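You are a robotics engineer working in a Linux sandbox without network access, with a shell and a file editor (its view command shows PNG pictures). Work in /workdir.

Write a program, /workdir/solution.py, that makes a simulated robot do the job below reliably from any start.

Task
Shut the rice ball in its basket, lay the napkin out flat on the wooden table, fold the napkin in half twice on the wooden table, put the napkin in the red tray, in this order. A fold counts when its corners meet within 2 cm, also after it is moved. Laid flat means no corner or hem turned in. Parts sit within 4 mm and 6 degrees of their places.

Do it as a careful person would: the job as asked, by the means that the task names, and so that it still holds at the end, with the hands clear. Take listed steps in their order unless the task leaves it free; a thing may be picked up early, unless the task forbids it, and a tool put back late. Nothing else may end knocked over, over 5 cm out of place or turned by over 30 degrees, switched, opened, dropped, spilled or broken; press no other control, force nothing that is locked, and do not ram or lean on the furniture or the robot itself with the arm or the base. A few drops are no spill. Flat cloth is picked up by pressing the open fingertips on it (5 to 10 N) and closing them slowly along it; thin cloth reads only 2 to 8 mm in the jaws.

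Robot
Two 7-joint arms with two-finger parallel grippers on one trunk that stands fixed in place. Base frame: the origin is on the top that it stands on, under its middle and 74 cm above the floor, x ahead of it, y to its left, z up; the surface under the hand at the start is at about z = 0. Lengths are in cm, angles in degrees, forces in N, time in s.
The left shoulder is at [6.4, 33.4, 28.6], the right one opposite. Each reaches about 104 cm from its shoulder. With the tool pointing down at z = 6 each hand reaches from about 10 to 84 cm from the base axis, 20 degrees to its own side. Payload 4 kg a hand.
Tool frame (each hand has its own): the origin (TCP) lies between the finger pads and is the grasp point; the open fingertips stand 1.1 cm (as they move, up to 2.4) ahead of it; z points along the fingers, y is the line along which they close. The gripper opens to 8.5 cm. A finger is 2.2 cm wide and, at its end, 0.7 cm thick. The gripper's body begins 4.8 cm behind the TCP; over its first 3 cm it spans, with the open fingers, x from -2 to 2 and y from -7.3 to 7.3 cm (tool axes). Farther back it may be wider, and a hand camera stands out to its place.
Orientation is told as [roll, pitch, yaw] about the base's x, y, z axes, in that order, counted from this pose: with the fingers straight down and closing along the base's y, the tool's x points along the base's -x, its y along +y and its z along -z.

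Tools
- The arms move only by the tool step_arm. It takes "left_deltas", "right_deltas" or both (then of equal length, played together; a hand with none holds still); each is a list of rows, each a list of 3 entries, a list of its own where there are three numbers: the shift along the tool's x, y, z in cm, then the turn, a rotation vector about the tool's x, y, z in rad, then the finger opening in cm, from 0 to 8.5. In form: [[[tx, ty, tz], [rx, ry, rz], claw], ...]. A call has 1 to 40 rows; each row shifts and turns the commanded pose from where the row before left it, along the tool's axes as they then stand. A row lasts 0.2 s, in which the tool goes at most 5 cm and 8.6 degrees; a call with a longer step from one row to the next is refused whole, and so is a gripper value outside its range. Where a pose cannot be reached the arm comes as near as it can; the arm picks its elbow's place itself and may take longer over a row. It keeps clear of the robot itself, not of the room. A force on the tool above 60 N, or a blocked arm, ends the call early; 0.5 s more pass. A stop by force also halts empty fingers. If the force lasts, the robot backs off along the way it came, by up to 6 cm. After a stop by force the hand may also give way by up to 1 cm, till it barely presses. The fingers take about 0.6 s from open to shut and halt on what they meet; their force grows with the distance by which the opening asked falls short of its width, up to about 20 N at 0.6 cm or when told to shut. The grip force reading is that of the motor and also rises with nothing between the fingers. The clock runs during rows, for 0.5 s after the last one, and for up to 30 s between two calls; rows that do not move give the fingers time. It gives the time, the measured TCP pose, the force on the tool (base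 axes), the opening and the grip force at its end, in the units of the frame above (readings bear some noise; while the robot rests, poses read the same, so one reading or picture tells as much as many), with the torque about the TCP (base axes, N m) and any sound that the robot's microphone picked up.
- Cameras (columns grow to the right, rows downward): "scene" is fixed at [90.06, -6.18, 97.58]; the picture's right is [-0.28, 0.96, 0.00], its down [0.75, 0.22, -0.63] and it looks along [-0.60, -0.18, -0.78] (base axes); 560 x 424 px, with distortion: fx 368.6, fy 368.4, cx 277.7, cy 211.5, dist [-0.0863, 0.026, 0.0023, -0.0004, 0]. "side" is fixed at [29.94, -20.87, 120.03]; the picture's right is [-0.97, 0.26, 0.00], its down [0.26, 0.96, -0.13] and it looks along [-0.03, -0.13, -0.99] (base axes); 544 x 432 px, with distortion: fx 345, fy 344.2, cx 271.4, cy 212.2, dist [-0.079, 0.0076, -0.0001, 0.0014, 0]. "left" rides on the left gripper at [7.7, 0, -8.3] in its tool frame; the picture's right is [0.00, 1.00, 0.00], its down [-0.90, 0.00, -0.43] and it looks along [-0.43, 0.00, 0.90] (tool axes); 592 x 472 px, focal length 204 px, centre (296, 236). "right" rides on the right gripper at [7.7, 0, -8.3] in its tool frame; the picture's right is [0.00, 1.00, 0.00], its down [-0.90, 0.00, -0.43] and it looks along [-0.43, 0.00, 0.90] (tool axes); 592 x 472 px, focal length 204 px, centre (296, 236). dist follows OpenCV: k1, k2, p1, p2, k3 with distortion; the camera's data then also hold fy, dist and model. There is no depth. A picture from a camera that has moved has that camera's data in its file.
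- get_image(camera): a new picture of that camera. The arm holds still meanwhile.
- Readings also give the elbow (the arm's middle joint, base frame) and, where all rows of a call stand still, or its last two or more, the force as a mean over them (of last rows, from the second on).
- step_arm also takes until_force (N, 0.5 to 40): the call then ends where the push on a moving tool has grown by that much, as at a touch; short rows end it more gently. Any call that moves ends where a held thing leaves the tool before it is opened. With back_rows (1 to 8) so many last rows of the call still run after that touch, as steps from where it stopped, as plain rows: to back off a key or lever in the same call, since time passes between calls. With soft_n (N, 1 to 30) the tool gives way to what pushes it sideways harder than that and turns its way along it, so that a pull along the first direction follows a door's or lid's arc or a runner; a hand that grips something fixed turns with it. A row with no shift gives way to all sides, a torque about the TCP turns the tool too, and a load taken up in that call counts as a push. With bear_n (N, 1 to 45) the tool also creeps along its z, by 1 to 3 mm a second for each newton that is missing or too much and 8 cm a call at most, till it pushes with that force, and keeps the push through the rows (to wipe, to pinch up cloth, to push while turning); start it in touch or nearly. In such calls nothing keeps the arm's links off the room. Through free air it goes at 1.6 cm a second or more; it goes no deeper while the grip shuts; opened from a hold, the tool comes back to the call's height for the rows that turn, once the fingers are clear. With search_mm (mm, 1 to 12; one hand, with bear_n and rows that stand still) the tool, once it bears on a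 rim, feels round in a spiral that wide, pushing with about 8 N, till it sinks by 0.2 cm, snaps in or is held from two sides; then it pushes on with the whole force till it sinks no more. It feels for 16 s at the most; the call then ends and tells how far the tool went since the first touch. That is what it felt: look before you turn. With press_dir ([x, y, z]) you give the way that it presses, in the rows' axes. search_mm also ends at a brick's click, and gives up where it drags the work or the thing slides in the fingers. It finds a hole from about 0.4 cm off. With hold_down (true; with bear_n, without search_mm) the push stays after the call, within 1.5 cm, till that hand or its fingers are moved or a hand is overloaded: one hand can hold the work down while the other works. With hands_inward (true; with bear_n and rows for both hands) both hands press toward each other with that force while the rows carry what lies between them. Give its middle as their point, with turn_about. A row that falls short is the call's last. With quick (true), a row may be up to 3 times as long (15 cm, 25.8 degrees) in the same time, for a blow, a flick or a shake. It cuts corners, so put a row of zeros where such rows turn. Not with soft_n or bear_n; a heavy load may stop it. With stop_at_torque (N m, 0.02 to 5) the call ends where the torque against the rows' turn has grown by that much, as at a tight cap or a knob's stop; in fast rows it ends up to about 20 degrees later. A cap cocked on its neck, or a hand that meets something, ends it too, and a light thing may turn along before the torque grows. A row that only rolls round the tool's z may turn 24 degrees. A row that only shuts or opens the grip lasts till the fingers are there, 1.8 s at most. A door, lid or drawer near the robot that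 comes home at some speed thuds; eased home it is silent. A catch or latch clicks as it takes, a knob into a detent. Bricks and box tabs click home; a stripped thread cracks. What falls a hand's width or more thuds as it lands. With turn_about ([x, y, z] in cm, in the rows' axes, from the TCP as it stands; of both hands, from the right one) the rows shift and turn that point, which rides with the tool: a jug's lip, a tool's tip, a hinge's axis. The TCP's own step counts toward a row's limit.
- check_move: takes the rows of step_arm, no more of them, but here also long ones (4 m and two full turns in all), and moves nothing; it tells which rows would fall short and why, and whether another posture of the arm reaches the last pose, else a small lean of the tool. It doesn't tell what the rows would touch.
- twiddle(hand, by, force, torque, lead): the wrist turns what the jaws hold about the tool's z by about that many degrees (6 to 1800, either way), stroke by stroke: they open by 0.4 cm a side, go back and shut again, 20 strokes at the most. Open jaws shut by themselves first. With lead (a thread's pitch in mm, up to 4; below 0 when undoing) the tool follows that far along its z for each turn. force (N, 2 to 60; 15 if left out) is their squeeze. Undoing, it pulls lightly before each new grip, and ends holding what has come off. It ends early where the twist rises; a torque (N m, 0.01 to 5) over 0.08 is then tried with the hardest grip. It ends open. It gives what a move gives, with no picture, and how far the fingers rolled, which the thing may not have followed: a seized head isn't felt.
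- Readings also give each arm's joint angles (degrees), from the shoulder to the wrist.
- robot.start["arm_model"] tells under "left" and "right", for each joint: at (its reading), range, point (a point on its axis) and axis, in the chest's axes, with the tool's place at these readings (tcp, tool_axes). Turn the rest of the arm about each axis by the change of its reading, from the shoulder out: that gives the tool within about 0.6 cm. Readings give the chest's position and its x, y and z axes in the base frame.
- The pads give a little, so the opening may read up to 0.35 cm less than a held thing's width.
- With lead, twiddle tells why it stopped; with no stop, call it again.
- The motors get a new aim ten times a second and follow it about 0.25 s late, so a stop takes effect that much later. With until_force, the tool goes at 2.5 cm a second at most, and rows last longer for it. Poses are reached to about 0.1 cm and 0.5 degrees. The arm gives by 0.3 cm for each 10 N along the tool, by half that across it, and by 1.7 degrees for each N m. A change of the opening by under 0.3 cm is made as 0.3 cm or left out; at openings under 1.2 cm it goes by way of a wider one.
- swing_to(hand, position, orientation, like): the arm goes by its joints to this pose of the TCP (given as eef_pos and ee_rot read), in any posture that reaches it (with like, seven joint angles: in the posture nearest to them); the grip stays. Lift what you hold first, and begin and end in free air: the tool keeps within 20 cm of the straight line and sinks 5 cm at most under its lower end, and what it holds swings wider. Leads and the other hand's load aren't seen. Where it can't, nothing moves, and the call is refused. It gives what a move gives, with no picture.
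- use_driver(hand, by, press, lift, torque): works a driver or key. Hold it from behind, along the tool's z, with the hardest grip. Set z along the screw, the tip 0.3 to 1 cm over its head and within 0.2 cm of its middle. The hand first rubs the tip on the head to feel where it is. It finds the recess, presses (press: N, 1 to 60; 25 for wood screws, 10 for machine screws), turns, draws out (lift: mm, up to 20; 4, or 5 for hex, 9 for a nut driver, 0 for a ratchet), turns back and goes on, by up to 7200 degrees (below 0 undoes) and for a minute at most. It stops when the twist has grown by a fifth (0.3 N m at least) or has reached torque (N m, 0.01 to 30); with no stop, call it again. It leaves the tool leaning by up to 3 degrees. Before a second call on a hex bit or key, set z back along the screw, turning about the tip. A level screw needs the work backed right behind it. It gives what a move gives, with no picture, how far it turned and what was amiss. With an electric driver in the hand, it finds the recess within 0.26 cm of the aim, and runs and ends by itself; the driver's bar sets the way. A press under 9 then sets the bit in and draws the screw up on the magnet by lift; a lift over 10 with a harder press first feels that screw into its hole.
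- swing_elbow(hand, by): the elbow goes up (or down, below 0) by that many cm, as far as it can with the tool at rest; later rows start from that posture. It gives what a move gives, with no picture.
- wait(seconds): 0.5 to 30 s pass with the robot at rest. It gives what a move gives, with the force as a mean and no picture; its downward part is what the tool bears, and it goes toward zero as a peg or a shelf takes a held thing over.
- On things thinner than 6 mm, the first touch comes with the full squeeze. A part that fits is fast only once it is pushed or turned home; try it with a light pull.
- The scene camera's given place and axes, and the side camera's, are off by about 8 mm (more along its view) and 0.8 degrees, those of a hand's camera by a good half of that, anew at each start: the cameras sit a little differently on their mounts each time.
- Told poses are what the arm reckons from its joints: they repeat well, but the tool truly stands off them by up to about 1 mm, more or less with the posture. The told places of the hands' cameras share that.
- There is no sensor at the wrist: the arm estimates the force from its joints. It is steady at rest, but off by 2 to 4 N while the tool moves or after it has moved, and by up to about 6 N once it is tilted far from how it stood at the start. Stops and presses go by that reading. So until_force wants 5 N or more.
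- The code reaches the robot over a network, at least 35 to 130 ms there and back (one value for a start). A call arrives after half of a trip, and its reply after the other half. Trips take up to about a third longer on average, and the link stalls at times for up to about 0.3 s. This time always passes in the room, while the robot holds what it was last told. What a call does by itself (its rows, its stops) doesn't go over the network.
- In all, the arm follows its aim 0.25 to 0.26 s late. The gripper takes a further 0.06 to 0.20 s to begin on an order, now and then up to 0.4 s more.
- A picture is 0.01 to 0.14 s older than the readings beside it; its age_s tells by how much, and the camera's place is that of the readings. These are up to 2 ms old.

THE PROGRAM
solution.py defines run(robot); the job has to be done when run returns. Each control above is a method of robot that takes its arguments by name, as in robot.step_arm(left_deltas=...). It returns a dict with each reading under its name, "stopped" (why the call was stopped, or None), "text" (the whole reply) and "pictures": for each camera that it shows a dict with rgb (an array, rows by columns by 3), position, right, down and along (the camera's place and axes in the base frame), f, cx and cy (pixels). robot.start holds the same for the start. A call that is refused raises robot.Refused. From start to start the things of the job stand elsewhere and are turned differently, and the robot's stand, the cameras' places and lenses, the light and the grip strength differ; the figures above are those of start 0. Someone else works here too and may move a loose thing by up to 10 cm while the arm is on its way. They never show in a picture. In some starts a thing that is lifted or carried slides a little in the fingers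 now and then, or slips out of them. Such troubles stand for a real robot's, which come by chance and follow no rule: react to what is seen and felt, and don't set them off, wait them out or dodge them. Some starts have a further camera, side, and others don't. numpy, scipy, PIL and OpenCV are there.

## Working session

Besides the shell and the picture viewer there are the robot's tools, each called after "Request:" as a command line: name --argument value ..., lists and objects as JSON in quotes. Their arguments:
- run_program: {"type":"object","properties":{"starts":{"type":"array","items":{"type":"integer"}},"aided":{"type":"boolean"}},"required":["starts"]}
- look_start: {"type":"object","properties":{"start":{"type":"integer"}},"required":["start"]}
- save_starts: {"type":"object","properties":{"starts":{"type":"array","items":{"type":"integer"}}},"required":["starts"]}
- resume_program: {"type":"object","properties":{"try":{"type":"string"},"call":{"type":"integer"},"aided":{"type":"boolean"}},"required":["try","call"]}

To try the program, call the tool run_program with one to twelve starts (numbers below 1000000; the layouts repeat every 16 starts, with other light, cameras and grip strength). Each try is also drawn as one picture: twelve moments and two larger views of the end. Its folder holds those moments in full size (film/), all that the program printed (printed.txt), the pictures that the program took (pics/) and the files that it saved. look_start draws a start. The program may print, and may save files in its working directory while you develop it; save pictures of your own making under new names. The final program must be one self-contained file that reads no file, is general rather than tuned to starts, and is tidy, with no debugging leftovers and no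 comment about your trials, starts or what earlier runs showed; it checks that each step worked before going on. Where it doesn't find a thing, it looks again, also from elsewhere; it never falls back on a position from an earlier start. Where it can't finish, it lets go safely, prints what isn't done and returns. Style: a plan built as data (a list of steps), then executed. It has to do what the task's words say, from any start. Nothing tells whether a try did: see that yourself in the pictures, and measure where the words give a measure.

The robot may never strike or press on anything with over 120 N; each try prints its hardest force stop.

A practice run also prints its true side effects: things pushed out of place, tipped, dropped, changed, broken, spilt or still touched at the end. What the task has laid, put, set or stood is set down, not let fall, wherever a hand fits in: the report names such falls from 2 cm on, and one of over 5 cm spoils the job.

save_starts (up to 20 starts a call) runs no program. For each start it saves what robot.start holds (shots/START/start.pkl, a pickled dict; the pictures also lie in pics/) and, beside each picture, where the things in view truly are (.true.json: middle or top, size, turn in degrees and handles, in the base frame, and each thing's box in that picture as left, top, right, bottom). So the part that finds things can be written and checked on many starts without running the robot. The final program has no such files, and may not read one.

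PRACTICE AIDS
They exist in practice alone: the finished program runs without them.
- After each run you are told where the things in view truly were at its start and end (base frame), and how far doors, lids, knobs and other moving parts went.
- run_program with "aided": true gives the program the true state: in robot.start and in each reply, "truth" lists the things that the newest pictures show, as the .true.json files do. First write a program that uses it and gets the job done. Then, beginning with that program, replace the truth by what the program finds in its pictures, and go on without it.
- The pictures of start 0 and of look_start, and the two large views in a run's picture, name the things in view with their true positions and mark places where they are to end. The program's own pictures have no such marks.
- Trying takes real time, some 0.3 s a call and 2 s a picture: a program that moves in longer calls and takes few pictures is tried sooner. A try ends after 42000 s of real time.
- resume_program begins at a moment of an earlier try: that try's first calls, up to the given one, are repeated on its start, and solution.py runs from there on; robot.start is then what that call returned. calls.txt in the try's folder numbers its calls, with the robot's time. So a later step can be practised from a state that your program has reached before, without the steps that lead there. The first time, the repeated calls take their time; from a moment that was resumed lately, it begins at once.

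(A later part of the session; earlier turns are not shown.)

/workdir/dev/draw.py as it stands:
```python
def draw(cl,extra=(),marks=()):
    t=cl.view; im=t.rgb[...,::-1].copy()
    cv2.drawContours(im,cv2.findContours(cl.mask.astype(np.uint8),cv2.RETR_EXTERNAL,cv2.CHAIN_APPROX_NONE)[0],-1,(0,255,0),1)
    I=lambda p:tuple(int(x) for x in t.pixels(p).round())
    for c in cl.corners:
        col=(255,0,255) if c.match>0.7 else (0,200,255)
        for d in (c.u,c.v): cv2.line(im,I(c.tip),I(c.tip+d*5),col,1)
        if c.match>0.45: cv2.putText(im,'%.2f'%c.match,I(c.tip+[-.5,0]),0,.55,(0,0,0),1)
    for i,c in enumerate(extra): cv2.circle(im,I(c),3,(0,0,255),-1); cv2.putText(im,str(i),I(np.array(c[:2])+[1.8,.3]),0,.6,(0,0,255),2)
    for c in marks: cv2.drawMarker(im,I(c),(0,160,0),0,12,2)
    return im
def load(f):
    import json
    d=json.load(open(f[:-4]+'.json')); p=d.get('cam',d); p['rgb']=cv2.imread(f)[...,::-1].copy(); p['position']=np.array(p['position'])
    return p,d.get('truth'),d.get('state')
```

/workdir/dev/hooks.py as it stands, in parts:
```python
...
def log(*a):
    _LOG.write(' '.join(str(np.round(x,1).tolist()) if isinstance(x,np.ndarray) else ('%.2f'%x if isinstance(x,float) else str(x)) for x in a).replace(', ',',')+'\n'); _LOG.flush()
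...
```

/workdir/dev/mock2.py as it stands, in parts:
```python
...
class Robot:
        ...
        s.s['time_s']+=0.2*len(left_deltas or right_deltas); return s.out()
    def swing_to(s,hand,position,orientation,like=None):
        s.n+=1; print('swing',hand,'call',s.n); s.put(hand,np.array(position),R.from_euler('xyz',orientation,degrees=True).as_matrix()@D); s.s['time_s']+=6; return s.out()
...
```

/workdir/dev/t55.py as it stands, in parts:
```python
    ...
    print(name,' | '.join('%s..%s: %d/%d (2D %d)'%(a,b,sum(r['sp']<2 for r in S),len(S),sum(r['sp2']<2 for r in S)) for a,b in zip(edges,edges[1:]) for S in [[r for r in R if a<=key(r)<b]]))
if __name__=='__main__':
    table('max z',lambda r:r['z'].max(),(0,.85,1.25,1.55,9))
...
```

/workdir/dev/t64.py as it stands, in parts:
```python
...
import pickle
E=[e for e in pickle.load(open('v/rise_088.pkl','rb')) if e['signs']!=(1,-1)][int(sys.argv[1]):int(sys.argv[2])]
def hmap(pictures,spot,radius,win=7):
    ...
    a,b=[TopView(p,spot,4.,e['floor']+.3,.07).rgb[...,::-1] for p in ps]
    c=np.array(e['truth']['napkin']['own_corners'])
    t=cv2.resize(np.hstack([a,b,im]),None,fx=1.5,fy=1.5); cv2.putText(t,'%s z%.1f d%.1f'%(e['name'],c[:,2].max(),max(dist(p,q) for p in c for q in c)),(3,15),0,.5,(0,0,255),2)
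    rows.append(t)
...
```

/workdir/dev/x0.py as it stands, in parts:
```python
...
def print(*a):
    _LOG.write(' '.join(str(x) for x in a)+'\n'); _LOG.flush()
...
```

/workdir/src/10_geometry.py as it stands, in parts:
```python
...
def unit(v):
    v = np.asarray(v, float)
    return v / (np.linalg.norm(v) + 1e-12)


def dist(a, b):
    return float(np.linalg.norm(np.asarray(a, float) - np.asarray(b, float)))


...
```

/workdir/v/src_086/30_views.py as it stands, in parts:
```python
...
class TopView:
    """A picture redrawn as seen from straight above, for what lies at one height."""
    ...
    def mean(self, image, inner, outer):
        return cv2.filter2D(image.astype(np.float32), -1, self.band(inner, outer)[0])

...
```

View /workdir/v/m.png

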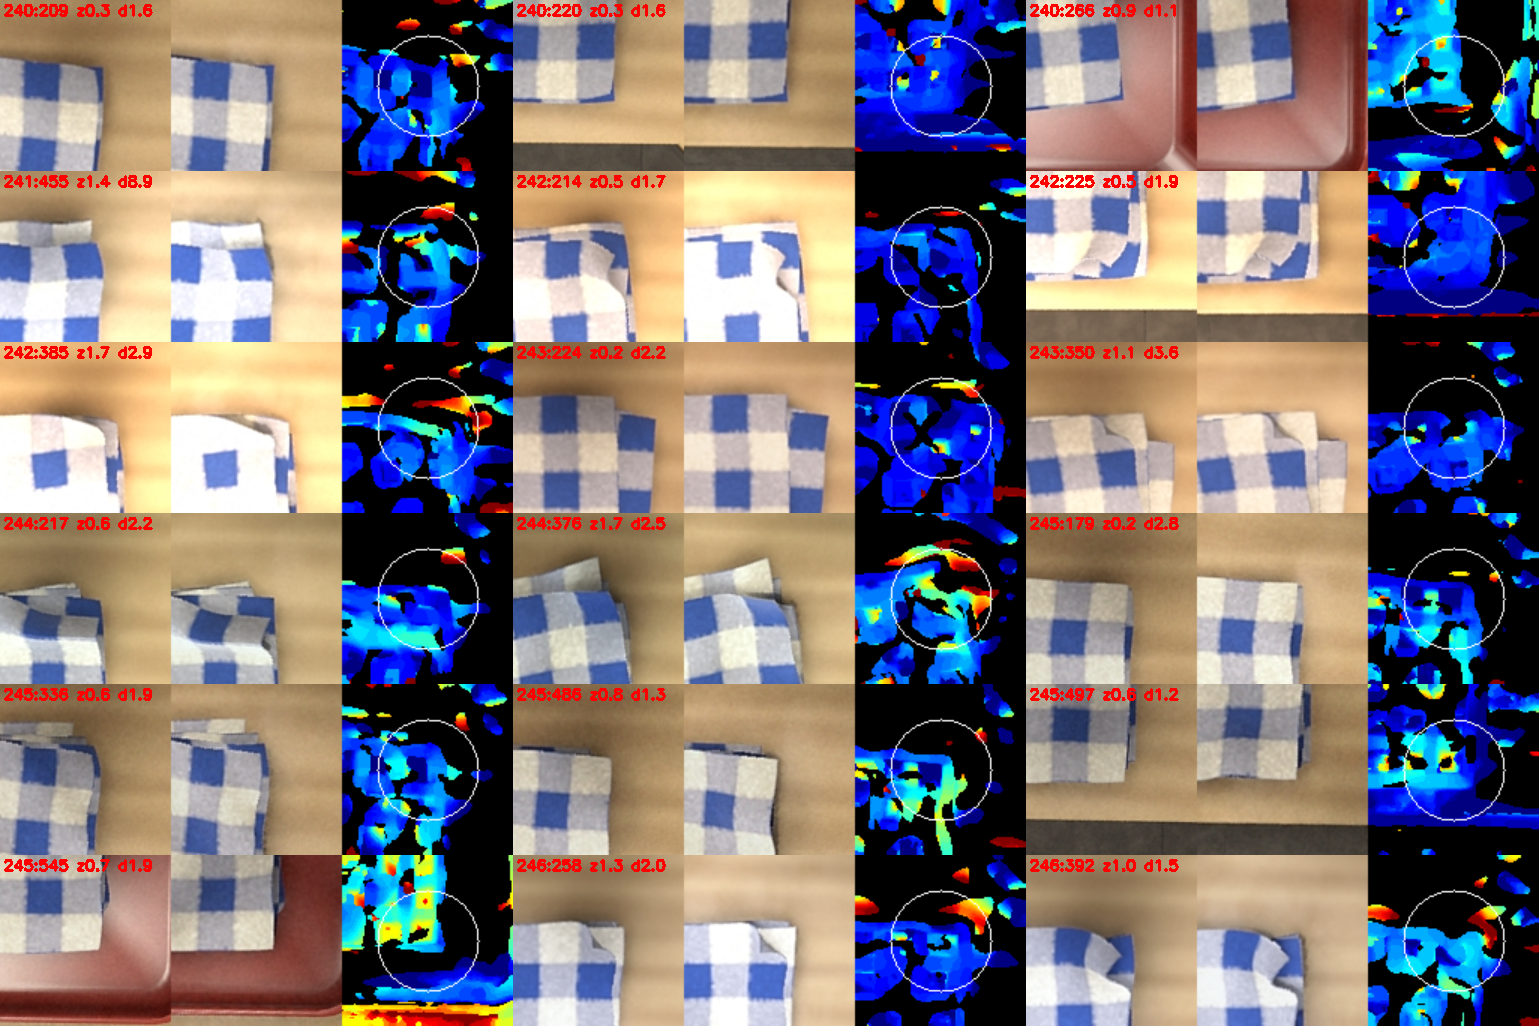

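```bash
cd /workdir; for s in 241 242 245; do echo == $s; grep -E "ST (strip|slid|held|down|free)|MARK rel|MARK brushed|MARK corner|PINCH \[[0-9.,]*\]$|MISS " runs/088_start$s/log.txt | grep -v MISS | cut -c1-170 | head -34; done
```

```text
== 241
   MARK corner (1,-1) hue 0.02 steep 0.04 [[0.0,0.3,0.3]]
   ST strip 34.8/34.8 (17.6 0.0|0.4) (17.0 0.0|1.6) (-17.2 0.8|1.6) (-17.1 -0.1|1.3) o0.50 t1.6
   MARK corner (1,1) hue 0.21 steep 0.08 [[0.2,-1.2,0.4],[-0.4,-1.2,1.6]]
   MARK corner (-1,1) hue 0.12 steep 0.14 [[0.7,-0.3,1.6],[0.8,-1.2,1.3]]
   MARK brushed left [17.3,-1.9] 20 [[52.6,-2.9,0.4],[52.0,-2.9,1.6],[17.1,-1.9,0.1],[17.3,-2.6,0.0]] [3.0,-0.5,5.8]
   MARK corner (-1,1) hue 0.04 steep 0.00 [[0.2,-0.2,1.2],[0.4,-0.9,0.9]]
   ST slid 35.2/35.2 (17.8 0.0|-0.2) (17.2 0.0|1.5) (-17.4 0.1|1.2) (-17.2 -0.7|1.0) o0.50 t1.5
   PINCH [0.12,0.21]
   MARK rel held l c0 [0.7,0.0,-0.9] l c1 [0.7,-1.1,-1.0]
   ST held 34.0/34.0 (17.0 0.5|0.5) (16.9 -0.0|1.5) (-17.0 0.0|1.2) (-17.0 -0.5|1.0) o0.48 t1.8
   ST down 9.0/9.0 (0.6 0.1|1.9) (7.8 -2.3|0.3) (-0.8 0.4|1.0) (-0.7 -0.1|0.8) o0.25 t2.7
   MARK rel down l c0 [0.9,-0.0,-1.0] l c2 [-0.3,-1.1,-0.4] l c3 [-0.1,-0.9,0.1]
   ST free 8.9/8.9 (0.5 0.5|1.4) (7.8 -2.6|0.3) (-0.6 0.3|1.2) (-0.5 -0.3|1.0) o0.25 t1.9
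   MARK corner (-1,1) hue 0.00 steep 0.02 [[0.1,-0.3,1.4],[-1.0,-0.5,1.2],[-0.9,-1.1,1.0]]
== 242
   MARK corner (1,-1) hue -0.20 steep 0.01 [[-0.2,-0.6,1.2]]
   MARK corner (1,-1) hue -0.07 steep 0.04 [[-0.8,0.1,0.1]]
   ST strip 35.0/35.0 (17.2 0.0|1.1) (17.7 -0.8|0.9) (-17.2 0.0|0.1) (-17.3 0.1|0.1) o0.50 t1.5
   MARK corner (1,1) hue 0.02 steep 0.03 [[-0.4,-0.4,1.1],[-0.0,-1.2,0.9]]
   MARK corner (-1,1) hue -0.00 steep 0.03 [[0.1,-0.3,0.1],[0.0,-0.2,0.1]]
   ST slid 34.5/34.5 (17.3 0.4|-0.9) (17.0 -0.5|-1.4) (-17.1 -0.0|0.1) (-17.2 0.0|0.1) o0.48 t1.4
   PINCH [0.32,0.25]
   MARK rel held l c0 [-0.7,-0.0,-1.9] l c1 [0.4,0.0,-1.0]
   ST held 34.9/34.9 (18.0 0.0|1.0) (16.8 -0.5|0.5) (-16.8 -0.0|0.1) (-16.9 0.0|0.1) o0.50 t1.5
   ST down 3.1/2.3 (0.7 -0.2|2.8) (1.2 -0.9|2.1) (-0.6 0.1|0.1) (-0.8 0.2|0.1) o0.26 t2.9
   MARK rel down l c0 [-0.3,-0.0,-2.0] l c1 [0.2,0.1,-1.1] l c2 [-1.1,-2.3,-0.2] l c3 [-1.3,-2.4,-0.2]
   ST free 1.7/1.6 (0.2 0.1|0.3) (1.2 -0.4|0.5) (-0.2 -0.1|0.1) (-0.4 0.0|0.1) o0.26 t1.9
   MARK corner (-1,1) hue 0.02 steep 0.10 [[-0.2,0.4,0.3],[0.8,-0.1,0.5],[-0.6,0.2,0.1],[-0.8,0.3,0.1]]
   MARK corner (1,1) hue -0.02 steep 0.06 [[0.4,0.1,0.3],[-0.1,-1.1,0.5],[0.3,0.5,0.1],[0.4,0.7,0.1]]
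   MARK corner (1,-1) hue -0.10 steep 0.01 [[0.1,-0.2,0.3]]
   ST strip 35.4/35.4 (-18.2 0.5|0.1) (-16.4 -0.8|0.1) (17.2 -0.3|0.4) (16.4 0.3|0.3) o0.50 t1.4
   MARK corner (1,1) hue -0.09 steep 0.00 [[0.4,-0.8,0.4],[-0.5,-0.2,0.3]]
   MARK corner (-1,1) hue 0.26 steep 0.13 [[0.3,-0.2,0.1],[2.1,-1.5,0.1]]
   MARK brushed left [18.1,-1.6] 20 [[17.2,-2.1,0.0],[19.2,-3.5,0.0],[53.1,-3.0,0.4],[52.2,-2.4,0.3]] [2.1,-2.0,4.2]
   MARK corner (-1,1) hue 0.12 steep 0.04 [[0.0,-0.2,0.1],[1.9,-1.7,0.1]]
   ST slid 34.2/34.1 (-17.9 0.0|0.1) (-16.1 -1.4|0.1) (16.2 0.0|-2.6) (16.0 0.6|-1.6) o0.48 t1.0
   PINCH [0.22,0.29]
   MARK rel held l c2 [0.5,-0.0,-0.0] l c3 [-1.3,-0.0,-1.4]
   ST held 35.2/35.2 (-17.6 0.9|0.1) (-15.7 -0.6|0.1) (15.6 -0.4|0.3) (17.6 0.4|1.0) o0.48 t1.4
   ST down 3.2/2.3 (-0.5 1.2|0.1) (1.3 -0.2|0.1) (0.5 -0.8|1.4) (-0.7 0.2|2.6) o0.25 t2.6
   MARK rel down l c0 [-0.4,-2.4,-0.4] l c1 [1.3,-1.1,0.5] l c2 [0.3,0.0,0.0] l c3 [-1.0,0.0,-1.4]
   ST free 2.9/2.9 (0.1 0.7|0.1) (2.0 -0.8|0.1) (-0.1 -0.5|1.7) (-0.5 0.6|0.4) o0.26 t2.0
   MARK corner (-1,1) hue 0.06 steep 0.42 [[1.1,0.7,0.1],[3.0,-0.8,0.1],[0.9,-0.5,1.7],[0.5,0.6,0.4]]
== 245
   MARK corner (1,-1) hue -0.07 steep 0.01 [[-0.0,-0.1,0.2]]
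   ST strip 35.2/35.2 (-18.0 0.0|1.2) (17.0 0.2|1.4) (17.2 0.0|0.2) (-17.0 -1.4|0.1) o0.51 t1.4
   MARK corner (1,1) hue 0.01 steep 0.03 [[-0.3,-0.1,1.4],[-0.1,-0.3,0.2]]
   MARK corner (-1,1) hue 0.03 steep 0.02 [[-0.1,-0.3,1.2],[0.9,-1.7,0.1]]
   ST slid 34.7/34.7 (-17.8 -0.4|1.2) (16.9 0.6|1.1) (16.9 0.4|-0.4) (-16.9 -1.8|0.1) o0.49 t1.2
   PINCH [0.2,0.24]
   MARK rel held l c1 [-0.2,-0.0,-2.2] l c2 [-0.0,0.1,-1.9]
   ST held 34.5/34.5 (-17.6 -0.1|1.2) (16.9 0.4|1.1) (16.7 0.1|0.9) (-16.7 -1.5|0.1) o0.50 t1.7
   ST down 3.1/1.9 (-0.6 0.4|0.5) (0.2 0.1|2.9) (-0.2 -0.2|2.7) (0.3 -1.2|0.1) o0.25 t3.2
   MARK rel down l c0 [0.0,-2.0,-0.6] l c1 [0.3,0.0,-2.2] l c2 [-0.1,0.0,-1.8] l c3 [1.0,-0.9,0.7]
   ST free 2.8/2.8 (0.5 -0.1|0.1) (-0.5 0.2|0.1) (-0.6 0.1|0.2) (1.4 -1.8|0.0) o0.27 t1.8
   MARK corner (-1,1) hue 0.07 steep 0.04 [[1.0,0.2,0.1],[0.0,0.5,0.1],[-0.1,0.3,0.2],[1.9,-1.6,0.0]]
   MARK brushed left [17.4,12.6] 20 [[18.6,7.1,0.1],[19.1,-22.2,0.1],[54.4,-22.0,1.2],[52.3,13.2,0.1]] [1.7,1.3,3.8]
   MARK corner (1,-1) hue 0.01 steep 0.02 [[-0.1,0.1,0.1]]
   ST strip 36.0/36.0 (17.9 0.1|0.8) (-17.2 0.3|0.1) (-18.1 -0.3|0.1) (17.2 -0.1|0.4) o0.51 t1.3
   MARK corner (1,1) hue 0.04 steep 0.03 [[-0.2,-0.2,0.8],[-0.9,-0.4,0.4]]
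   MARK corner (-1,1) hue 0.03 steep 0.05 [[0.1,0.1,0.1],[-0.8,-0.5,0.1]]
   ST slid 35.8/35.8 (17.8 0.1|-0.2) (-17.1 0.0|0.1) (-18.0 -0.7|0.1) (17.1 0.0|-0.2) o0.50 t1.1
   PINCH [0.2,0.2]
   MARK rel held l c0 [-0.2,-0.1,-2.0] l c3 [0.4,0.0,-1.7]
   ST held 35.9/35.9 (17.9 0.0|1.3) (-17.2 0.4|0.1) (-18.1 -0.3|0.1) (17.1 0.0|1.1) o0.50 t1.4
   ST down 3.6/2.5 (0.8 0.1|2.7) (-0.8 0.4|0.3) (-1.6 -0.2|0.1) (0.9 -0.2|2.5) o0.26 t3.2
   MARK rel down l c0 [0.2,-0.0,-2.0] l c1 [-0.9,-2.1,-0.3] l c2 [-1.6,-1.9,0.4] l c3 [0.4,0.1,-1.7]
   ST free 1.9/1.8 (0.2 0.2|0.3) (-0.2 -0.1|0.1) (-0.8 -0.8|0.1) (0.8 0.1|0.6) o0.26 t1.5
   MARK corner (-1,1) hue -0.01 steep 0.05 [[-0.6,-0.0,0.3],[-1.1,-0.3,0.1],[-1.7,-1.0,0.1],[-0.1,-0.1,0.6]]
   MARK corner (1,-1) hue 0.03 steep 0.06 [[-0.5,0.2,0.9]]
   MARK corner (1,-1) hue -0.06 steep 0.02 [[-0.1,0.0,0.1]]
   ST strip 35.5/35.5 (-16.4 0.4|0.8) (16.4 -0.5|2.5) (18.8 0.0|0.9) (-16.7 0.0|0.1) o0.51 t2.5
   MARK corner (1,1) hue 0.10 steep 0.11 [[-2.2,-1.1,2.5],[0.2,-0.6,0.9]]
   MARK corner (-1,1) hue -0.00 steep 0.03 [[0.1,-0.3,0.8],[-0.2,-0.7,0.1]]
   ST slid 35.3/35.3 (-16.9 0.2|0.9) (16.9 -0.5|2.2) (18.0 0.6|1.1) (-17.4 -0.2|0.1) o0.50 t2.2
   PINCH [0.24,0.32]
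   MARK rel held l c1 [-0.3,-0.0,-2.1] l c2 [-0.0,0.0,-2.3]
   ST held 35.3/35.3 (-17.3 0.0|0.9) (17.5 0.0|1.1) (17.3 0.3|1.2) (-17.8 -0.5|0.1) o0.50 t1.4
```

```bash
cd /workdir; cat dev/t57.py dev/t58.py; ls runs | cut -c1-3 | uniq -c | awk '$1>=8{printf "%s ",$2}'
```

```text
exec(open('/workdir/dev/off.py').read())
import pickle
def st(l): return np.array([[float(x) for x in m] for m in re.findall(r'\((\S+) (\S+)\|(\S+)\)',l)])
SG=((-1,-1),(-1,1),(1,1),(1,-1)); R=[]
for run in sys.argv[1:]:
  for d in sorted(glob.glob('runs/%s_*'%run)):
    r=None; last=None
    for l,pic,cal in events(d):
        if l.startswith('   NAP v'): lastc=np.array(eval(l.split()[2]))
        if l.startswith('   FLAT?'): last=pic
        if last and (l.startswith('STEP lay_out True') or l.startswith('STEP choose_top_corner True')):
            e=lastc[:,:2]-lastc[:,:2].mean(0); L=[int(np.argmax(e@s)) for s in SG]; r=dict(n=d[6:8]+d[14:17],L=L,z=lastc[L,2],pic=last)
        m=re.match(r'   ST (strip|slid|free)',l)
        if m and r is not None and m[1] not in r:
            r[m[1]]=st(l)[L]
            if m[1]=='free':
                c=r['free']; r['sp']=max(np.linalg.norm(a-b) for a in c for b in c)
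                if r['sp']<10:
                    p,truth,_=picture_of(r['pic'],cal); w=Weave(cloth_of(p,truth))
                    r['sh']=np.array([w.shortfall(w.on_table(w.middle+17.5*np.array(s))) for s in SG]); R.append(r)
pickle.dump(R,open('v/t57.pkl','wb'))
import pickle,numpy as np
R=pickle.load(open('v/t57.pkl','rb')); f=lambda v:'(%.1f %.1f|%.1f)'%tuple(v)
for r in R:
    if r['sp']<1.95: continue
    c=r['free']; dev=c-np.median(c,0); k=int(np.linalg.norm(dev,axis=1).argmax()); o=k^1
    print(r['n'],'%.1f'%r['sp'],'L%d c%d z%.1f sh%.1f'%(k+1,r['L'][k],r['z'][k],r['sh'][k]),'[o z%.1f sh%.1f]'%(r['z'][o],r['sh'][o]),*[f(np.r_[(r[s][k]-r[s][o])[:2],r[s][k][2]]) for s in ('strip','slid')],f(np.r_[dev[k][:2],c[k][2]]))
for k in range(4):
    for name,sel in (('flat',lambda z,s:z<.55 and s<.35),('down.35',lambda z,s:z<.55 and .35<=s<.6),('down.6',lambda z,s:z<.55 and s>=.6),('up',lambda z,s:.55<=z<1.15),('UP',lambda z,s:z>=1.15)):
        d=[np.linalg.norm(r['free'][k]-np.median(r['free'],0)) for r in R if sel(r['z'][k],r['sh'][k])]
        print('L%d %s %d/%d'%(k+1,name,sum(x>1.25 for x in d),len(d)),end='  ')
    print()
005 007 008 010 042 044 058 069 071 072 075 076 085 086 088 
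```

```bash
cd /workdir; python3 dev/t57.py 071 072 075 076 085 086 088; python3 dev/t58.py; python3 - <<'EOF'
import pickle,numpy as np
R=pickle.load(open('/workdir/v/t57.pkl','rb')); print(len(R))
for run in ('71','72','75','76','85','86','88'):
    s=[r['sp'] for r in R if r['n'][:2]==run]; print(run,len(s),np.round(sorted(s),1))
EOF
```

```text
71164 2.4 L4 c3 z0.1 sh0.3 [o z0.3 sh0.2] (-1.4 -1.6|0.6) (-1.2 -1.5|0.2) (0.9 -1.7|0.5)
72174 2.4 L4 c1 z0.1 sh0.3 [o z0.1 sh0.4] (-1.8 -1.8|0.2) (-1.7 -1.6|0.1) (1.7 -1.2|0.8)
72178 2.5 L4 c1 z0.8 sh0.1 [o z0.9 sh0.2] (0.4 0.1|0.1) (-1.3 0.1|-2.3) (0.8 -1.4|1.7)
72180 3.2 L4 c2 z1.8 sh0.8 [o z0.1 sh0.2] (-0.7 -0.4|0.1) (-1.7 -0.4|-1.4) (1.4 -0.7|2.0)
72182 4.5 L4 c3 z0.1 sh0.2 [o z0.6 sh0.1] (0.2 -0.2|0.2) (-0.7 -0.1|-2.1) (-2.2 -0.9|0.5)
75188 2.1 L4 c3 z0.3 sh0.1 [o z0.6 sh0.0] (0.2 -0.4|0.1) (-0.4 -0.4|-2.1) (-0.8 -0.7|0.6)
75190 3.2 L3 c1 z0.1 sh0.4 [o z0.1 sh0.2] (-1.8 -1.2|0.2) (-2.4 -1.4|0.3) (1.5 -1.9|1.0)
75191 2.3 L3 c1 z0.1 sh0.3 [o z0.1 sh0.4] (0.1 0.6|0.1) (0.0 0.5|-2.3) (0.6 -0.9|1.4)
75194 2.1 L4 c0 z1.5 sh0.1 [o z0.5 sh0.4] (-0.1 0.1|0.1) (-0.9 0.2|-1.4) (0.8 -0.5|1.9)
76203 2.0 L4 c2 z1.2 sh-0.1 [o z0.1 sh0.4] (-0.2 -0.2|0.1) (-0.5 -0.2|-1.5) (0.2 0.3|1.8)
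76204 2.7 L1 c0 z0.6 sh-0.0 [o z1.2 sh0.1] (-0.1 0.7|0.1) (-0.3 0.6|0.1) (-1.2 -0.0|0.1)
76204 2.1 L3 c0 z0.1 sh0.1 [o z1.1 sh0.5] (0.1 0.6|2.4) (0.2 0.6|2.3) (0.2 -1.5|0.8)
85215 3.8 L1 c3 z1.5 sh0.2 [o z0.5 sh-0.0] (2.5 -2.8|0.1) (2.5 -2.8|0.1) (2.4 -2.7|0.1)
85216 3.5 L4 c3 z1.3 sh0.5 [o z0.1 sh0.1] (0.3 -1.4|0.1) (-1.5 -1.5|-2.7) (0.9 -2.5|1.9)
85216 2.3 L4 c1 z1.1 sh0.6 [o z1.0 sh-0.1] (-1.1 -1.4|0.1) (-1.4 -0.8|-1.1) (1.0 -1.4|1.5)
85216 3.5 L4 c3 z1.2 sh0.5 [o z0.9 sh0.0] (1.3 -1.0|0.1) (-1.9 -1.3|-2.7) (1.3 -2.8|1.8)
85218 2.7 L2 c2 z0.1 sh0.1 [o z0.1 sh0.3] (0.4 0.5|0.1) (0.4 0.4|0.1) (0.9 1.0|0.1)
85219 2.2 L4 c3 z0.2 sh0.2 [o z0.1 sh0.0] (0.6 -0.6|0.1) (-0.4 -0.5|-2.7) (0.9 0.1|1.8)
85219 3.2 L1 c0 z0.4 sh0.2 [o z1.1 sh0.1] (-0.7 -1.7|0.3) (-1.0 -1.9|0.4) (-0.8 -1.9|0.3)
85220 2.2 L4 c2 z0.9 sh0.5 [o z0.1 sh1.2] (0.2 -0.3|0.1) (-0.6 -0.4|-1.9) (1.1 -0.6|1.7)
85223 3.1 L4 c2 z0.3 sh-0.1 [o z0.7 sh0.3] (-0.1 -2.8|0.1) (-0.5 -2.9|-1.4) (-0.1 -1.7|2.2)
85225 2.5 L2 c3 z0.1 sh0.6 [o z0.1 sh0.4] (1.4 -0.2|0.2) (1.5 -0.3|0.2) (1.9 -1.3|0.2)
86226 2.3 L4 c2 z0.1 sh0.3 [o z0.1 sh0.5] (1.0 1.1|0.1) (0.1 1.2|-1.5) (-0.8 0.9|0.8)
86235 2.0 L4 c2 z1.1 sh0.1 [o z0.2 sh0.1] (-0.5 -0.2|0.1) (-0.6 -0.2|0.0) (0.3 0.2|1.9)
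88241 8.9 L3 c1 z1.4 sh1.0 [o z0.3 sh0.3] (-0.6 0.0|1.6) (-0.6 0.0|1.5) (7.8 -2.6|0.3)
88242 2.9 L1 c1 z1.9 sh0.8 [o z0.1 sh0.9] (1.8 -1.3|0.1) (1.8 -1.4|0.1) (2.0 -0.9|0.1)
88243 2.2 L4 c1 z0.1 sh0.2 [o z0.6 sh-0.1] (0.6 -2.1|0.1) (0.1 -1.6|-1.1) (-0.8 -0.9|0.2)
88243 3.6 L4 c1 z0.2 sh0.1 [o z0.2 sh0.1] (0.1 -0.3|0.1) (-1.1 -0.4|-2.8) (-0.1 -2.5|1.1)
88244 2.2 L4 c1 z0.1 sh0.2 [o z0.8 sh-0.0] (0.7 0.0|0.1) (-0.4 0.1|-2.2) (1.2 0.5|0.6)
88244 2.5 L2 c2 z0.6 sh0.2 [o z0.1 sh0.7] (-0.8 0.1|0.5) (-0.6 0.2|0.6) (-1.3 -0.4|0.6)
88245 2.8 L1 c3 z1.8 sh-0.0 [o z0.9 sh-0.1] (1.0 -1.4|0.1) (0.9 -1.4|0.1) (1.4 -1.8|0.0)
88246 2.1 L4 c3 z0.3 sh0.1 [o z0.5 sh0.2] (0.0 -0.2|0.1) (-1.2 -0.3|-2.0) (1.0 -1.0|1.3)
L1 flat 1/28  L1 down.35 0/9  L1 down.6 0/9  L1 up 2/17  L1 UP 4/25  
L2 flat 1/16  L2 down.35 2/17  L2 down.6 0/8  L2 up 1/28  L2 UP 0/19  
L3 flat 4/37  L3 down.35 1/20  L3 down.6 0/5  L3 up 1/18  L3 UP 2/8  
L4 flat 10/49  L4 down.35 1/16  L4 down.6 1/4  L4 up 6/14  L4 UP 5/5  
88
71 11 [0.7 0.9 0.9 1.2 1.3 1.4 1.5 1.8 1.9 1.9 2.4]
72 12 [0.8 0.9 0.9 1.  1.  1.4 1.4 1.7 2.4 2.5 3.2 4.5]
75 13 [0.7 0.9 0.9 1.  1.2 1.4 1.6 1.9 1.9 2.1 2.1 2.3 3.2]
76 12 [0.9 0.9 1.2 1.3 1.3 1.4 1.5 1.8 1.8 2.  2.1 2.7]
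85 15 [0.9 1.  1.1 1.1 1.4 2.2 2.2 2.3 2.5 2.7 3.1 3.2 3.5 3.5 3.8]
86 6 [1.  1.1 1.2 1.7 2.  2.3]
88 19 [0.8 0.8 1.  1.2 1.2 1.3 1.5 1.6 1.7 1.9 1.9 2.1 2.2 2.2 2.5 2.8 2.9 3.6
 8.9]
```

```bash
cd /workdir; cat > dev/t65.py <<'EOF'
import re,glob,sys,numpy as np
S=[];K=[]
for run in sys.argv[1:]:
  for d in sorted(glob.glob('runs/%s_*'%run)):
    L=open(d+'/log.txt').read().split('\n'); stage=None
    for i,l in enumerate(L):
        if l.startswith('STEP slide_to_edge True'): stage=S
        if l.startswith('STEP bring_tray True'): stage=K
        m=re.match(r'   PINCH \[([\d.]+),([\d.]+)\]$',l)
        if m and stage is not None:
            held=next(x for x in L[i:] if x.startswith('   ST held')).split()[2]
            end=next((x for x in L[i:] if re.match('   ST (free|tray)',x)),'a a 0/0').split()[2]
            stage.append((float(m[1]),float(m[2]),d[6:8]+d[14:17],end.split('/')[0]))
for X in (S,K): print(' '.join('%.2f/%.2f:%s'%(a,b,e) for a,b,n,e in sorted(X))); print()
EOF
python3 dev/t65.py 071 072 075 076 085 086 088
```

```text
Traceback (most recent call last):
  File "/workdir/dev/t65.py", line 11, in <module>
    held=next(x for x in L[i:] if x.startswith('   ST held')).split()[2]
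         ~~~~^^^^^^^^^^^^^^^^^^^^^^^^^^^^^^^^^^^^^^^^^^^^^^^^
StopIteration
```

```bash
cd /workdir; cat > dev/t66.py <<'EOF'
exec(open('/workdir/dev/off.py').read())
import pickle,time
E=pickle.load(open('v/rise_088.pkl','rb'))
def hmap(pictures,spot,radius,sig=3.0,eps=.15,floor=0.):
    way=unit((pictures[1]['position']-pictures[0]['position'])[:2])
    heights, fits = floor+np.arange(-0.3, 3.3, 0.1), []
    for z in heights:
        views = [TopView(picture, spot, radius, z, 0.07) for picture in pictures]
        a,b=(np.dstack([np.tensordot(way,np.gradient(layer,.07),1) for layer in (np.log(view.light), view.warmth)]) for view in views)
        both,power=(cv2.GaussianBlur(x.sum(-1),(0,0),sig) for x in (2*a*b,a*a+b*b))
        fits.append(both/(power+eps))
    fits=np.array(fits)
    return heights[fits.argmax(0)]-floor,fits.max(0),views[0].grid
if __name__=='__main__':
  rows=[]
  for e in [e for e in E if (e['signs']==(1,-1))==(sys.argv[1]=='f')][int(sys.argv[2]):int(sys.argv[3])]:
    spot=e['tip']-unit(e['signs']); ps=e['pics'][1:]
    h,q,_=hmap(ps,spot,3.,floor=e['floor'])
    im=cv2.applyColorMap(np.clip((h+.3)/2.8*255,0,255).astype(np.uint8),cv2.COLORMAP_JET)*(q>.6)[...,None]
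    a,b=[TopView(p,spot,3.,e['floor']+.3,.07).rgb[...,::-1] for p in ps]
    c=np.array(e['truth']['napkin']['own_corners']); c=c[np.linalg.norm(c[:,:2]-e['tip'],axis=1)<12]
    for p in c: cv2.circle(im,tuple(int(v) for v in ((p[:2]-spot+3)/.07)[::-1]),1,(255,255,255),-1)
    t=cv2.resize(np.hstack([a,b,im]),None,fx=1.5,fy=1.5); cv2.putText(t,'%s z%.1f d%.1f'%(e['name'],c[:,2].max()-e['floor'],max(dist(p,q) for p in c for q in c)),(3,15),0,.5,(0,0,255),2)
    rows.append(t)
  while len(rows)%4: rows.append(rows[0]*0)
  cv2.imwrite('v/m.png',np.vstack([np.hstack(rows[i:i+4]) for i in range(0,len(rows),4)]))
EOF
python3 dev/t66.py f 0 28
```

```text
(no output)
```

View /workdir/v/m.png

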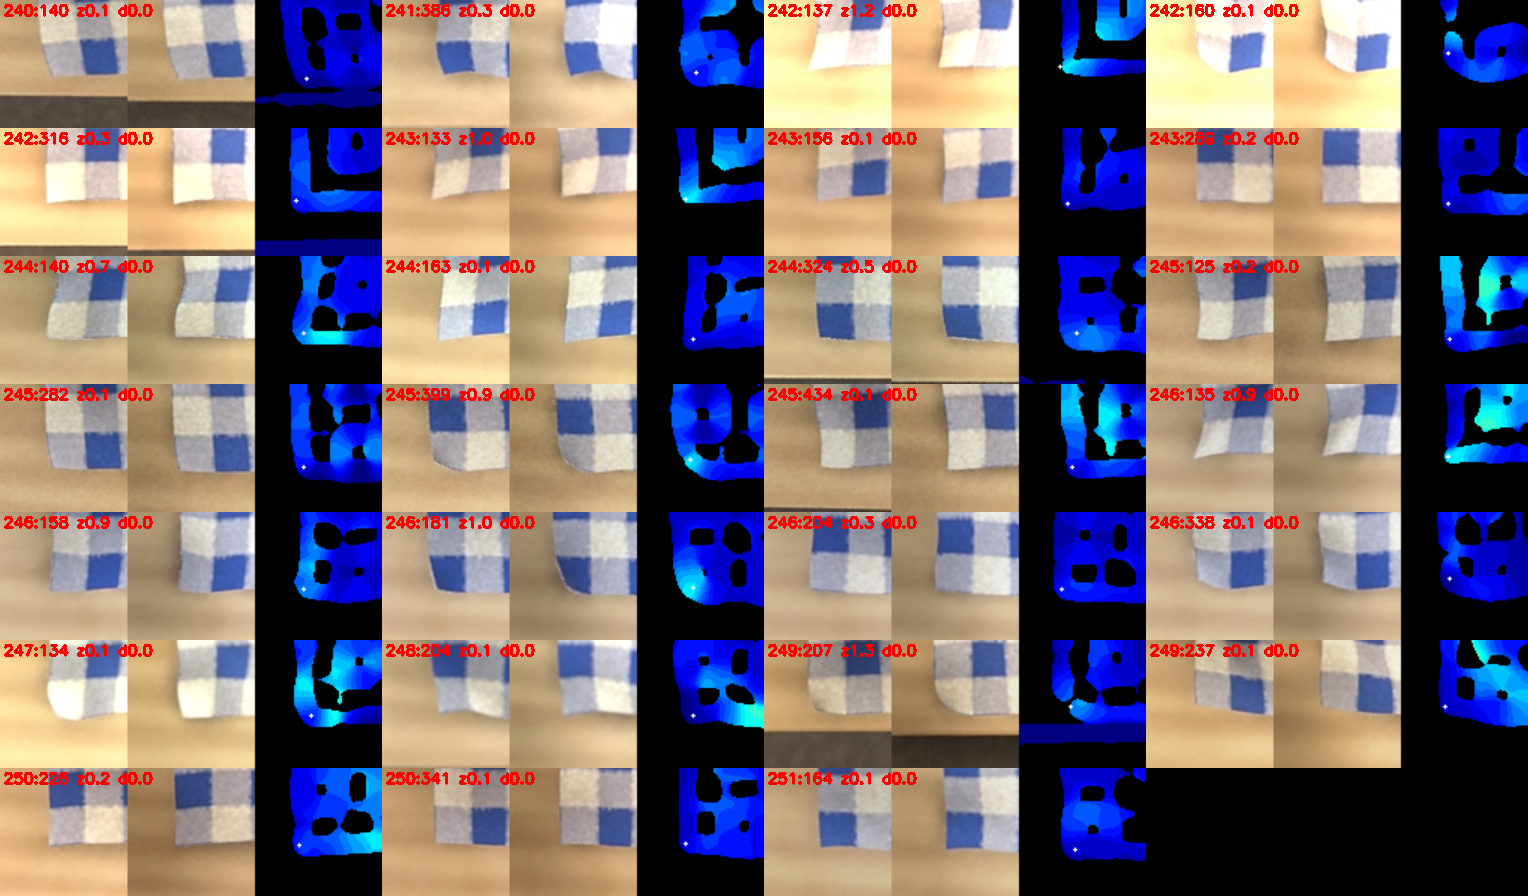

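```bash
cd /workdir; sed -i '/held=next/d' dev/t65.py; python3 dev/t65.py 071 072 075 076 085 086 088; cat > dev/t67.py <<'EOF'
__name__='x'; exec(open('/workdir/dev/t66.py').read())
X=[]
for e in E:
    out=unit(e['signs']); spot=e['tip']-out; ps=e['pics'][1:]
    c=np.array(e['truth']['napkin']['own_corners']); c=c[np.linalg.norm(c[:,:2]-e['tip'],axis=1)<12]
    row=[]
    for sig,eps,lim in ((3,.15,.6),(2,.15,.6),(2,.15,.75)):
        h,q,g=hmap(ps,spot,2.5,sig,eps,e['floor'])
        for back,r in ((.3,1.3),(.5,1.6),(1,2.)):
            v=np.sort(h[(q>lim)&(np.linalg.norm(g-(e['tip']-back*out),axis=-1)<r)]); row.append(v[-10] if len(v)>10 else 9)
    X.append((e['signs']==(1,-1),c[:,2].max()-e['floor'],e['name'],row))
for flat in (True,False):
    Y=sorted(x for x in X if x[0]==flat)
    for _,z,n,row in Y: print(n,'%.1f'%z,' '.join('%.1f'%v for v in row))
    D=np.array([np.array(r)-z for _,z,n,r in Y]); print(np.round(D.mean(0),2),np.round(D.std(0),2))
EOF
python3 dev/t67.py
```

```text
0.00/0.16:31.8 0.00/0.19:34.2 0.00/0.21:34.3 0.00/0.21:34.6 0.00/0.27:33.9 0.12/0.21:8.9 0.16/0.16:2.2 0.16/0.20:17.0 0.16/0.20:1.5 0.16/0.23:2.3 0.16/0.29:16.7 0.16/0.29:3.1 0.17/0.21:2.1 0.17/0.24:18.3 0.19/0.16:2.6 0.19/0.19:1.0 0.19/0.19:0.9 0.19/0.19:2.0 0.19/0.25:1.0 0.19/0.27:1.0 0.19/0.27:2.2 0.19/0.29:1.0 0.20/0.20:1.9 0.20/0.20:1.4 0.20/0.20:1.9 0.20/0.20:1.2 0.20/0.20:1.3 0.20/0.20:1.2 0.20/0.20:1.8 0.20/0.20:1.1 0.20/0.20:1.1 0.20/0.20:1.6 0.20/0.20:1.9 0.20/0.20:1.0 0.20/0.23:2.0 0.20/0.24:3.8 0.20/0.24:2.8 0.20/0.26:4.5 0.20/0.27:1.9 0.20/0.28:0.9 0.20/0.28:1.3 0.20/0.28:1.4 0.20/0.28:1.2 0.20/0.29:0.7 0.20/0.32:2.1 0.20/0.32:3.6 0.20/0.36:0.9 0.21/0.16:1.6 0.21/0.21:2.5 0.21/0.21:0.9 0.21/0.21:0.7 0.21/0.21:2.6 0.21/0.21:2.3 0.21/0.21:1.7 0.21/0.21:1.3 0.21/0.21:0.8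 0.21/0.28:3.5 0.22/0.18:0.9 0.22/0.22:1.2 0.22/0.29:1.7 0.22/0.29:2.9 0.22/0.40:1.0 0.23/0.19:0.9 0.23/0.21:2.1 0.23/0.23:0.9 0.23/0.32:1.4 0.23/0.32:2.3 0.23/0.39:3.5 0.24/0.00:34.9 0.24/0.15:1.8 0.24/0.19:1.8 0.24/0.20:3.1 0.24/0.20:0.9 0.24/0.21:1.4 0.24/0.21:2.4 0.24/0.21:2.1 0.24/0.24:3.1 0.24/0.31:2.5 0.24/0.31:3.8 0.24/0.32:1.3 0.25/0.29:2.2 0.25/0.40:0.8 0.27/0.27:1.4 0.28/0.21:2.7 0.29/0.21:2.5 0.29/0.29:2.0 0.32/0.20:2.0 0.32/0.24:1.4 0.32/0.24:1.9 0.32/0.25:1.7 0.32/0.26:3.2 0.32/0.27:1.7 0.32/0.29:1.5 0.32/0.36:1.1 0.33/0.20:2.1 0.35/0.32:2.4 0.36/0.23:2.6 0.36/0.25:0.9 0.36/0.33:1.4 0.37/0.19:1.3 0.39/0.25:1.6 0.40/0.23:0.8 0.40/0.36:2.2

0.24/0.41:1.1 0.27/0.34:0.8 0.28/0.36:1.5 0.28/0.40:1.4 0.28/1.08:2.2 0.29/0.88:1.8 0.30/0.30:1.2 0.30/0.42:1.4 0.30/0.61:2.6 0.31/0.36:2.4 0.31/1.08:1.7 0.32/0.36:2.1 0.32/0.36:0.9 0.32/0.39:2.9 0.32/0.40:1.5 0.32/0.40:2.1 0.32/0.40:2.6 0.32/0.44:0.8 0.32/0.48:1.2 0.32/0.59:2.0 0.32/0.68:2.5 0.32/0.76:17.6 0.32/1.12:1.6 0.33/0.44:1.2 0.33/0.84:2.2 0.35/0.38:3.0 0.35/0.49:1.3 0.36/0.36:0.5 0.36/0.36:0.8 0.36/0.36:2.7 0.36/0.40:1.2 0.36/0.40:0.9 0.36/0.44:1.0 0.36/0.47:0.5 0.36/0.48:1.9 0.36/0.48:1.3 0.36/0.81:19.1 0.37/0.40:1.3 0.39/0.39:0.8 0.39/0.39:0.8 0.39/0.48:0.9 0.40/0.40:1.9 0.40/0.44:1.7 0.40/0.92:2.8 0.41/0.36:1.2 0.41/0.41:0.9 0.41/0.43:1.0 0.41/0.44:1.6 0.41/0.44:0.5 0.41/0.88:1.3 0.41/0.93:3.0 0.43/0.41:1.1 0.43/0.43:2.0 0.43/0.43:1.1 0.43/0.93:1.3 0.44/0.88:0.7 0.44/1.00:1.9 0.44/1.00:3.1 0.45/0.32:2.3 0.45/0.48:1.0 0.47/0.43:1.2 0.47/0.44:0.6 0.48/0.84:1.2 0.48/1.05:3.7 0.90/1.36:1.8

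240:140 0.1 0.0 0.0 0.1 0.0 0.0 0.1 0.0 0.0 0.0
242:160 0.1 0.3 0.5 0.6 0.3 0.5 0.6 0.3 0.5 0.5
243:156 0.1 0.2 0.2 0.2 0.2 0.2 0.2 0.2 0.2 0.2
244:163 0.1 0.1 0.3 0.4 0.1 0.3 0.4 0.0 0.3 0.3
245:282 0.1 0.4 0.4 0.4 0.4 0.4 0.5 0.4 0.4 0.5
245:434 0.1 0.3 0.8 0.8 0.3 0.8 0.8 0.3 0.4 0.8
246:338 0.1 0.2 0.3 0.3 0.2 0.3 0.3 0.2 0.2 0.3
247:134 0.1 0.8 0.8 0.8 0.8 0.8 0.8 0.8 0.8 0.8
248:204 0.1 0.1 0.5 0.7 0.0 0.6 0.7 0.0 0.5 0.7
249:237 0.1 0.1 0.4 0.6 0.1 0.3 0.6 0.0 0.3 0.6
250:341 0.1 0.2 0.3 0.3 0.2 0.3 0.3 0.2 0.2 0.3
251:164 0.1 0.3 0.3 0.3 0.3 0.3 0.3 0.3 0.3 0.3
243:289 0.2 0.0 0.1 0.3 0.0 0.1 0.3 0.0 0.1 0.3
245:125 0.2 0.4 0.8 0.9 0.4 0.9 1.0 0.4 0.4 1.0
250:226 0.2 0.3 0.4 0.6 0.3 0.4 0.6 0.3 0.4 0.6
241:386 0.3 0.4 0.4 0.4 0.4 0.4 0.4 0.4 0.4 0.4
242:316 0.3 0.4 0.4 0.4 0.4 0.4 0.4 0.4 0.4 0.4
246:204 0.3 0.2 0.2 0.2 0.2 0.2 0.2 0.2 0.2 0.2
244:324 0.5 0.4 0.4 0.4 0.5 0.5 0.5 0.5 0.5 0.5
244:140 0.7 0.8 0.8 0.8 0.8 0.8 0.8 0.8 0.8 0.8
245:399 0.9 0.7 0.7 0.7 0.7 0.7 0.7 0.6 0.6 0.6
246:135 0.9 0.7 0.7 0.9 0.8 0.8 0.9 0.8 0.8 0.9
246:158 0.9 0.6 0.6 0.6 0.6 0.6 0.6 0.5 0.5 0.5
243:133 1.0 0.7 0.7 0.7 0.8 0.8 0.8 0.7 0.7 0.7
246:181 1.0 0.7 0.7 0.7 0.7 0.7 0.7 0.7 0.7 0.7
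242:137 1.2 0.7 0.7 0.7 0.8 0.8 0.8 0.6 0.6 0.7
249:207 1.3 0.5 0.5 0.5 0.5 0.5 0.5 0.5 0.5 0.5
[-0.02  0.07  0.12 -0.01  0.09  0.14 -0.04  0.02  0.11] [0.28 0.35 0.37 0.27 0.34 0.37 0.29 0.32 0.38]
243:224 0.2 0.4 0.4 0.4 0.4 0.4 0.4 0.4 0.4 0.4
245:179 0.2 0.5 0.5 1.2 0.6 0.9 1.2 0.5 0.5 1.2
247:188 0.2 0.7 0.7 0.7 0.7 0.7 0.7 0.7 0.7 0.7
245:545 0.3 0.5 0.6 0.8 0.5 0.8 0.8 0.5 0.5 0.8
240:209 0.3 0.6 0.6 0.7 0.6 0.6 0.7 0.6 0.6 0.6
240:220 0.3 0.4 0.4 0.4 0.5 0.5 0.5 0.4 0.4 0.5
247:199 0.3 0.6 0.6 0.6 0.7 0.7 0.7 0.6 0.6 0.6
248:267 0.3 0.4 0.7 0.7 0.4 0.7 0.7 0.4 0.7 0.7
247:247 0.4 0.5 0.5 0.5 0.5 0.5 0.5 0.5 0.5 0.5
248:256 0.4 0.7 0.8 0.8 0.6 0.8 0.8 0.6 0.8 0.8
248:315 0.4 0.3 0.5 0.6 0.3 0.6 0.6 0.3 0.5 0.6
251:220 0.4 0.7 0.7 0.7 0.7 0.7 0.7 0.7 0.7 0.7
251:234 0.4 0.6 0.6 0.6 0.6 0.6 0.6 0.6 0.6 0.6
240:266 0.5 0.5 0.5 0.5 0.5 0.5 0.5 0.5 0.5 0.5
242:214 0.5 0.5 0.8 0.8 0.5 0.8 0.8 0.5 0.8 0.8
242:225 0.5 0.5 0.6 0.7 0.5 0.6 0.8 0.5 0.5 0.6
249:347 0.5 0.6 0.6 0.7 0.6 0.6 0.7 0.6 0.6 0.7
251:281 0.5 0.6 0.6 0.6 0.7 0.7 0.7 0.7 0.7 0.7
244:217 0.6 0.3 0.3 1.3 0.3 0.3 1.4 0.3 0.3 1.4
245:336 0.6 0.7 0.9 0.9 0.8 0.9 1.0 0.8 0.9 1.0
245:497 0.6 1.0 1.0 1.2 1.0 1.0 1.2 1.0 1.0 1.2
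249:300 0.6 0.7 0.8 0.8 0.7 0.8 0.9 0.7 0.8 0.9
250:454 0.8 0.8 0.8 0.8 0.9 0.9 0.9 0.8 0.8 0.8
245:486 0.8 1.5 1.6 1.7 1.5 1.6 1.7 1.5 1.6 1.7
249:289 0.8 0.8 0.9 0.9 0.8 0.9 0.9 0.8 0.9 0.9
250:406 0.8 0.7 0.7 0.7 0.8 0.8 0.8 0.7 0.7 0.7
246:450 1.0 1.1 1.2 1.2 1.2 1.2 1.2 1.1 1.2 1.2
246:392 1.0 0.9 0.9 1.4 0.9 1.0 1.4 0.9 1.0 1.4
246:403 1.0 0.9 0.9 1.0 0.9 0.9 1.1 0.9 0.9 1.0
250:280 1.0 0.9 0.9 0.9 0.9 0.9 0.9 0.9 0.9 0.9
243:350 1.1 0.4 0.5 0.5 0.5 0.5 0.6 0.4 0.5 0.5
250:395 1.1 0.9 0.9 0.9 1.0 1.0 1.0 0.9 0.9 0.9
246:258 1.3 0.7 0.7 0.7 0.8 0.9 0.9 0.7 0.7 0.7
241:455 1.4 1.3 1.3 1.3 1.3 1.3 1.3 1.3 1.3 1.3
242:385 1.7 1.4 1.4 1.4 1.6 1.6 1.6 1.4 1.4 1.4
244:376 1.7 1.4 1.4 1.4 1.4 1.4 1.4 1.4 1.4 1.4
[0.04 0.09 0.18 0.08 0.14 0.23 0.04 0.09 0.19] [0.27 0.29 0.34 0.26 0.29 0.32 0.27 0.29 0.35]
```

```bash
cd /workdir; cat > dev/t68.py <<'EOF'
import re,glob,sys,numpy as np,json
def st(l): return np.array([[float(x) for x in m] for m in re.findall(r'\((\S+) (\S+)\|(\S+)\)',l)])
SG=((-1,-1),(-1,1),(1,1),(1,-1)); A=[];B=[]
for run in sys.argv[1:]:
  for d in sorted(glob.glob('runs/%s_*'%run)):
    edge=51.35 if int(d[14:])%16==11 else 56.35
    LL=open(d+'/log.txt').read().split('\n'); stage=None; S={}
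    for i,l in enumerate(LL):
        if l.startswith('   NAP v'): lastc=np.array(eval(l.split()[2]))
        if l.startswith(('STEP lay_out True','STEP choose_top_corner True')):
            e=lastc[:,:2]-lastc[:,:2].mean(0); L=[int(np.argmax(e@s)) for s in SG]
        if l.startswith('STEP slide_to_edge True'): stage='A'
        if l.startswith('STEP turn_square True'): S['turned']=S['shoved']
        if l.startswith('STEP bring_tray True'): stage='B'
        m=re.match(r'   ST (\w+)',l)
        if m:
            S[m[1]]=st(l)[L]
            if m[1]=='slid': S['abs']=np.array(eval(LL[i+1].split()[2]))[L]-[edge,0,0]
            if m[1]=='free' and stage=='A' and np.ptp(S['free'][:,0])<10:
                f=lambda s:(S[s][3]-S[s][2])[:2]
                a=S['abs'][3]; A.append((np.degrees(np.arctan2(-a[2],a[0])),np.hypot(a[0],a[2]),d[6:8]+d[14:17],L[3],f('held')-f('strip'),(f('free')*(-1,1)-f('strip')),S['free'][3,2]))
            if m[1]=='tray' and stage=='B' and 'turned' in S:
                f=lambda s:(S[s][0]-S[s][1:3].mean(0))[:2]
                a=S['abs'][0]; B.append((np.degrees(np.arctan2(-a[2],a[0])),np.hypot(a[0],a[2]),d[6:8]+d[14:17],L[0],f('held')-f('turned'),f('tray')-f('turned'),S['tray'][0,2]))
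for X in (A,B):
    o=['%3.0f %.1f %s c%d %.1f,%.1f>%.1f,%.1f|%.1f'%(*x[:4],*x[4],*x[5],x[6]) for x in sorted(X,key=lambda x:x[0]) if x[0]>25]
    for i in range(0,len(o),3): print('   '.join(o[i:i+3]).replace('0.','.'))
    print(len(X))
EOF
python3 dev/t68.py 072 075 076 085 088
```

```text
Traceback (most recent call last):
  File "/workdir/dev/t68.py", line 21, in <module>
    a=S['abs'][3]; A.append((np.degrees(np.arctan2(-a[2],a[0])),np.hypot(a[0],a[2]),d[6:8]+d[14:17],L[3],f('held')-f('strip'),(f('free')*(-1,1)-f('strip')),S['free'][3,2]))
                                                                                                         ~^^^^^^^^
  File "/workdir/dev/t68.py", line 20, in <lambda>
    f=lambda s:(S[s][3]-S[s][2])[:2]
                ~^^^
KeyError: 'held'
```

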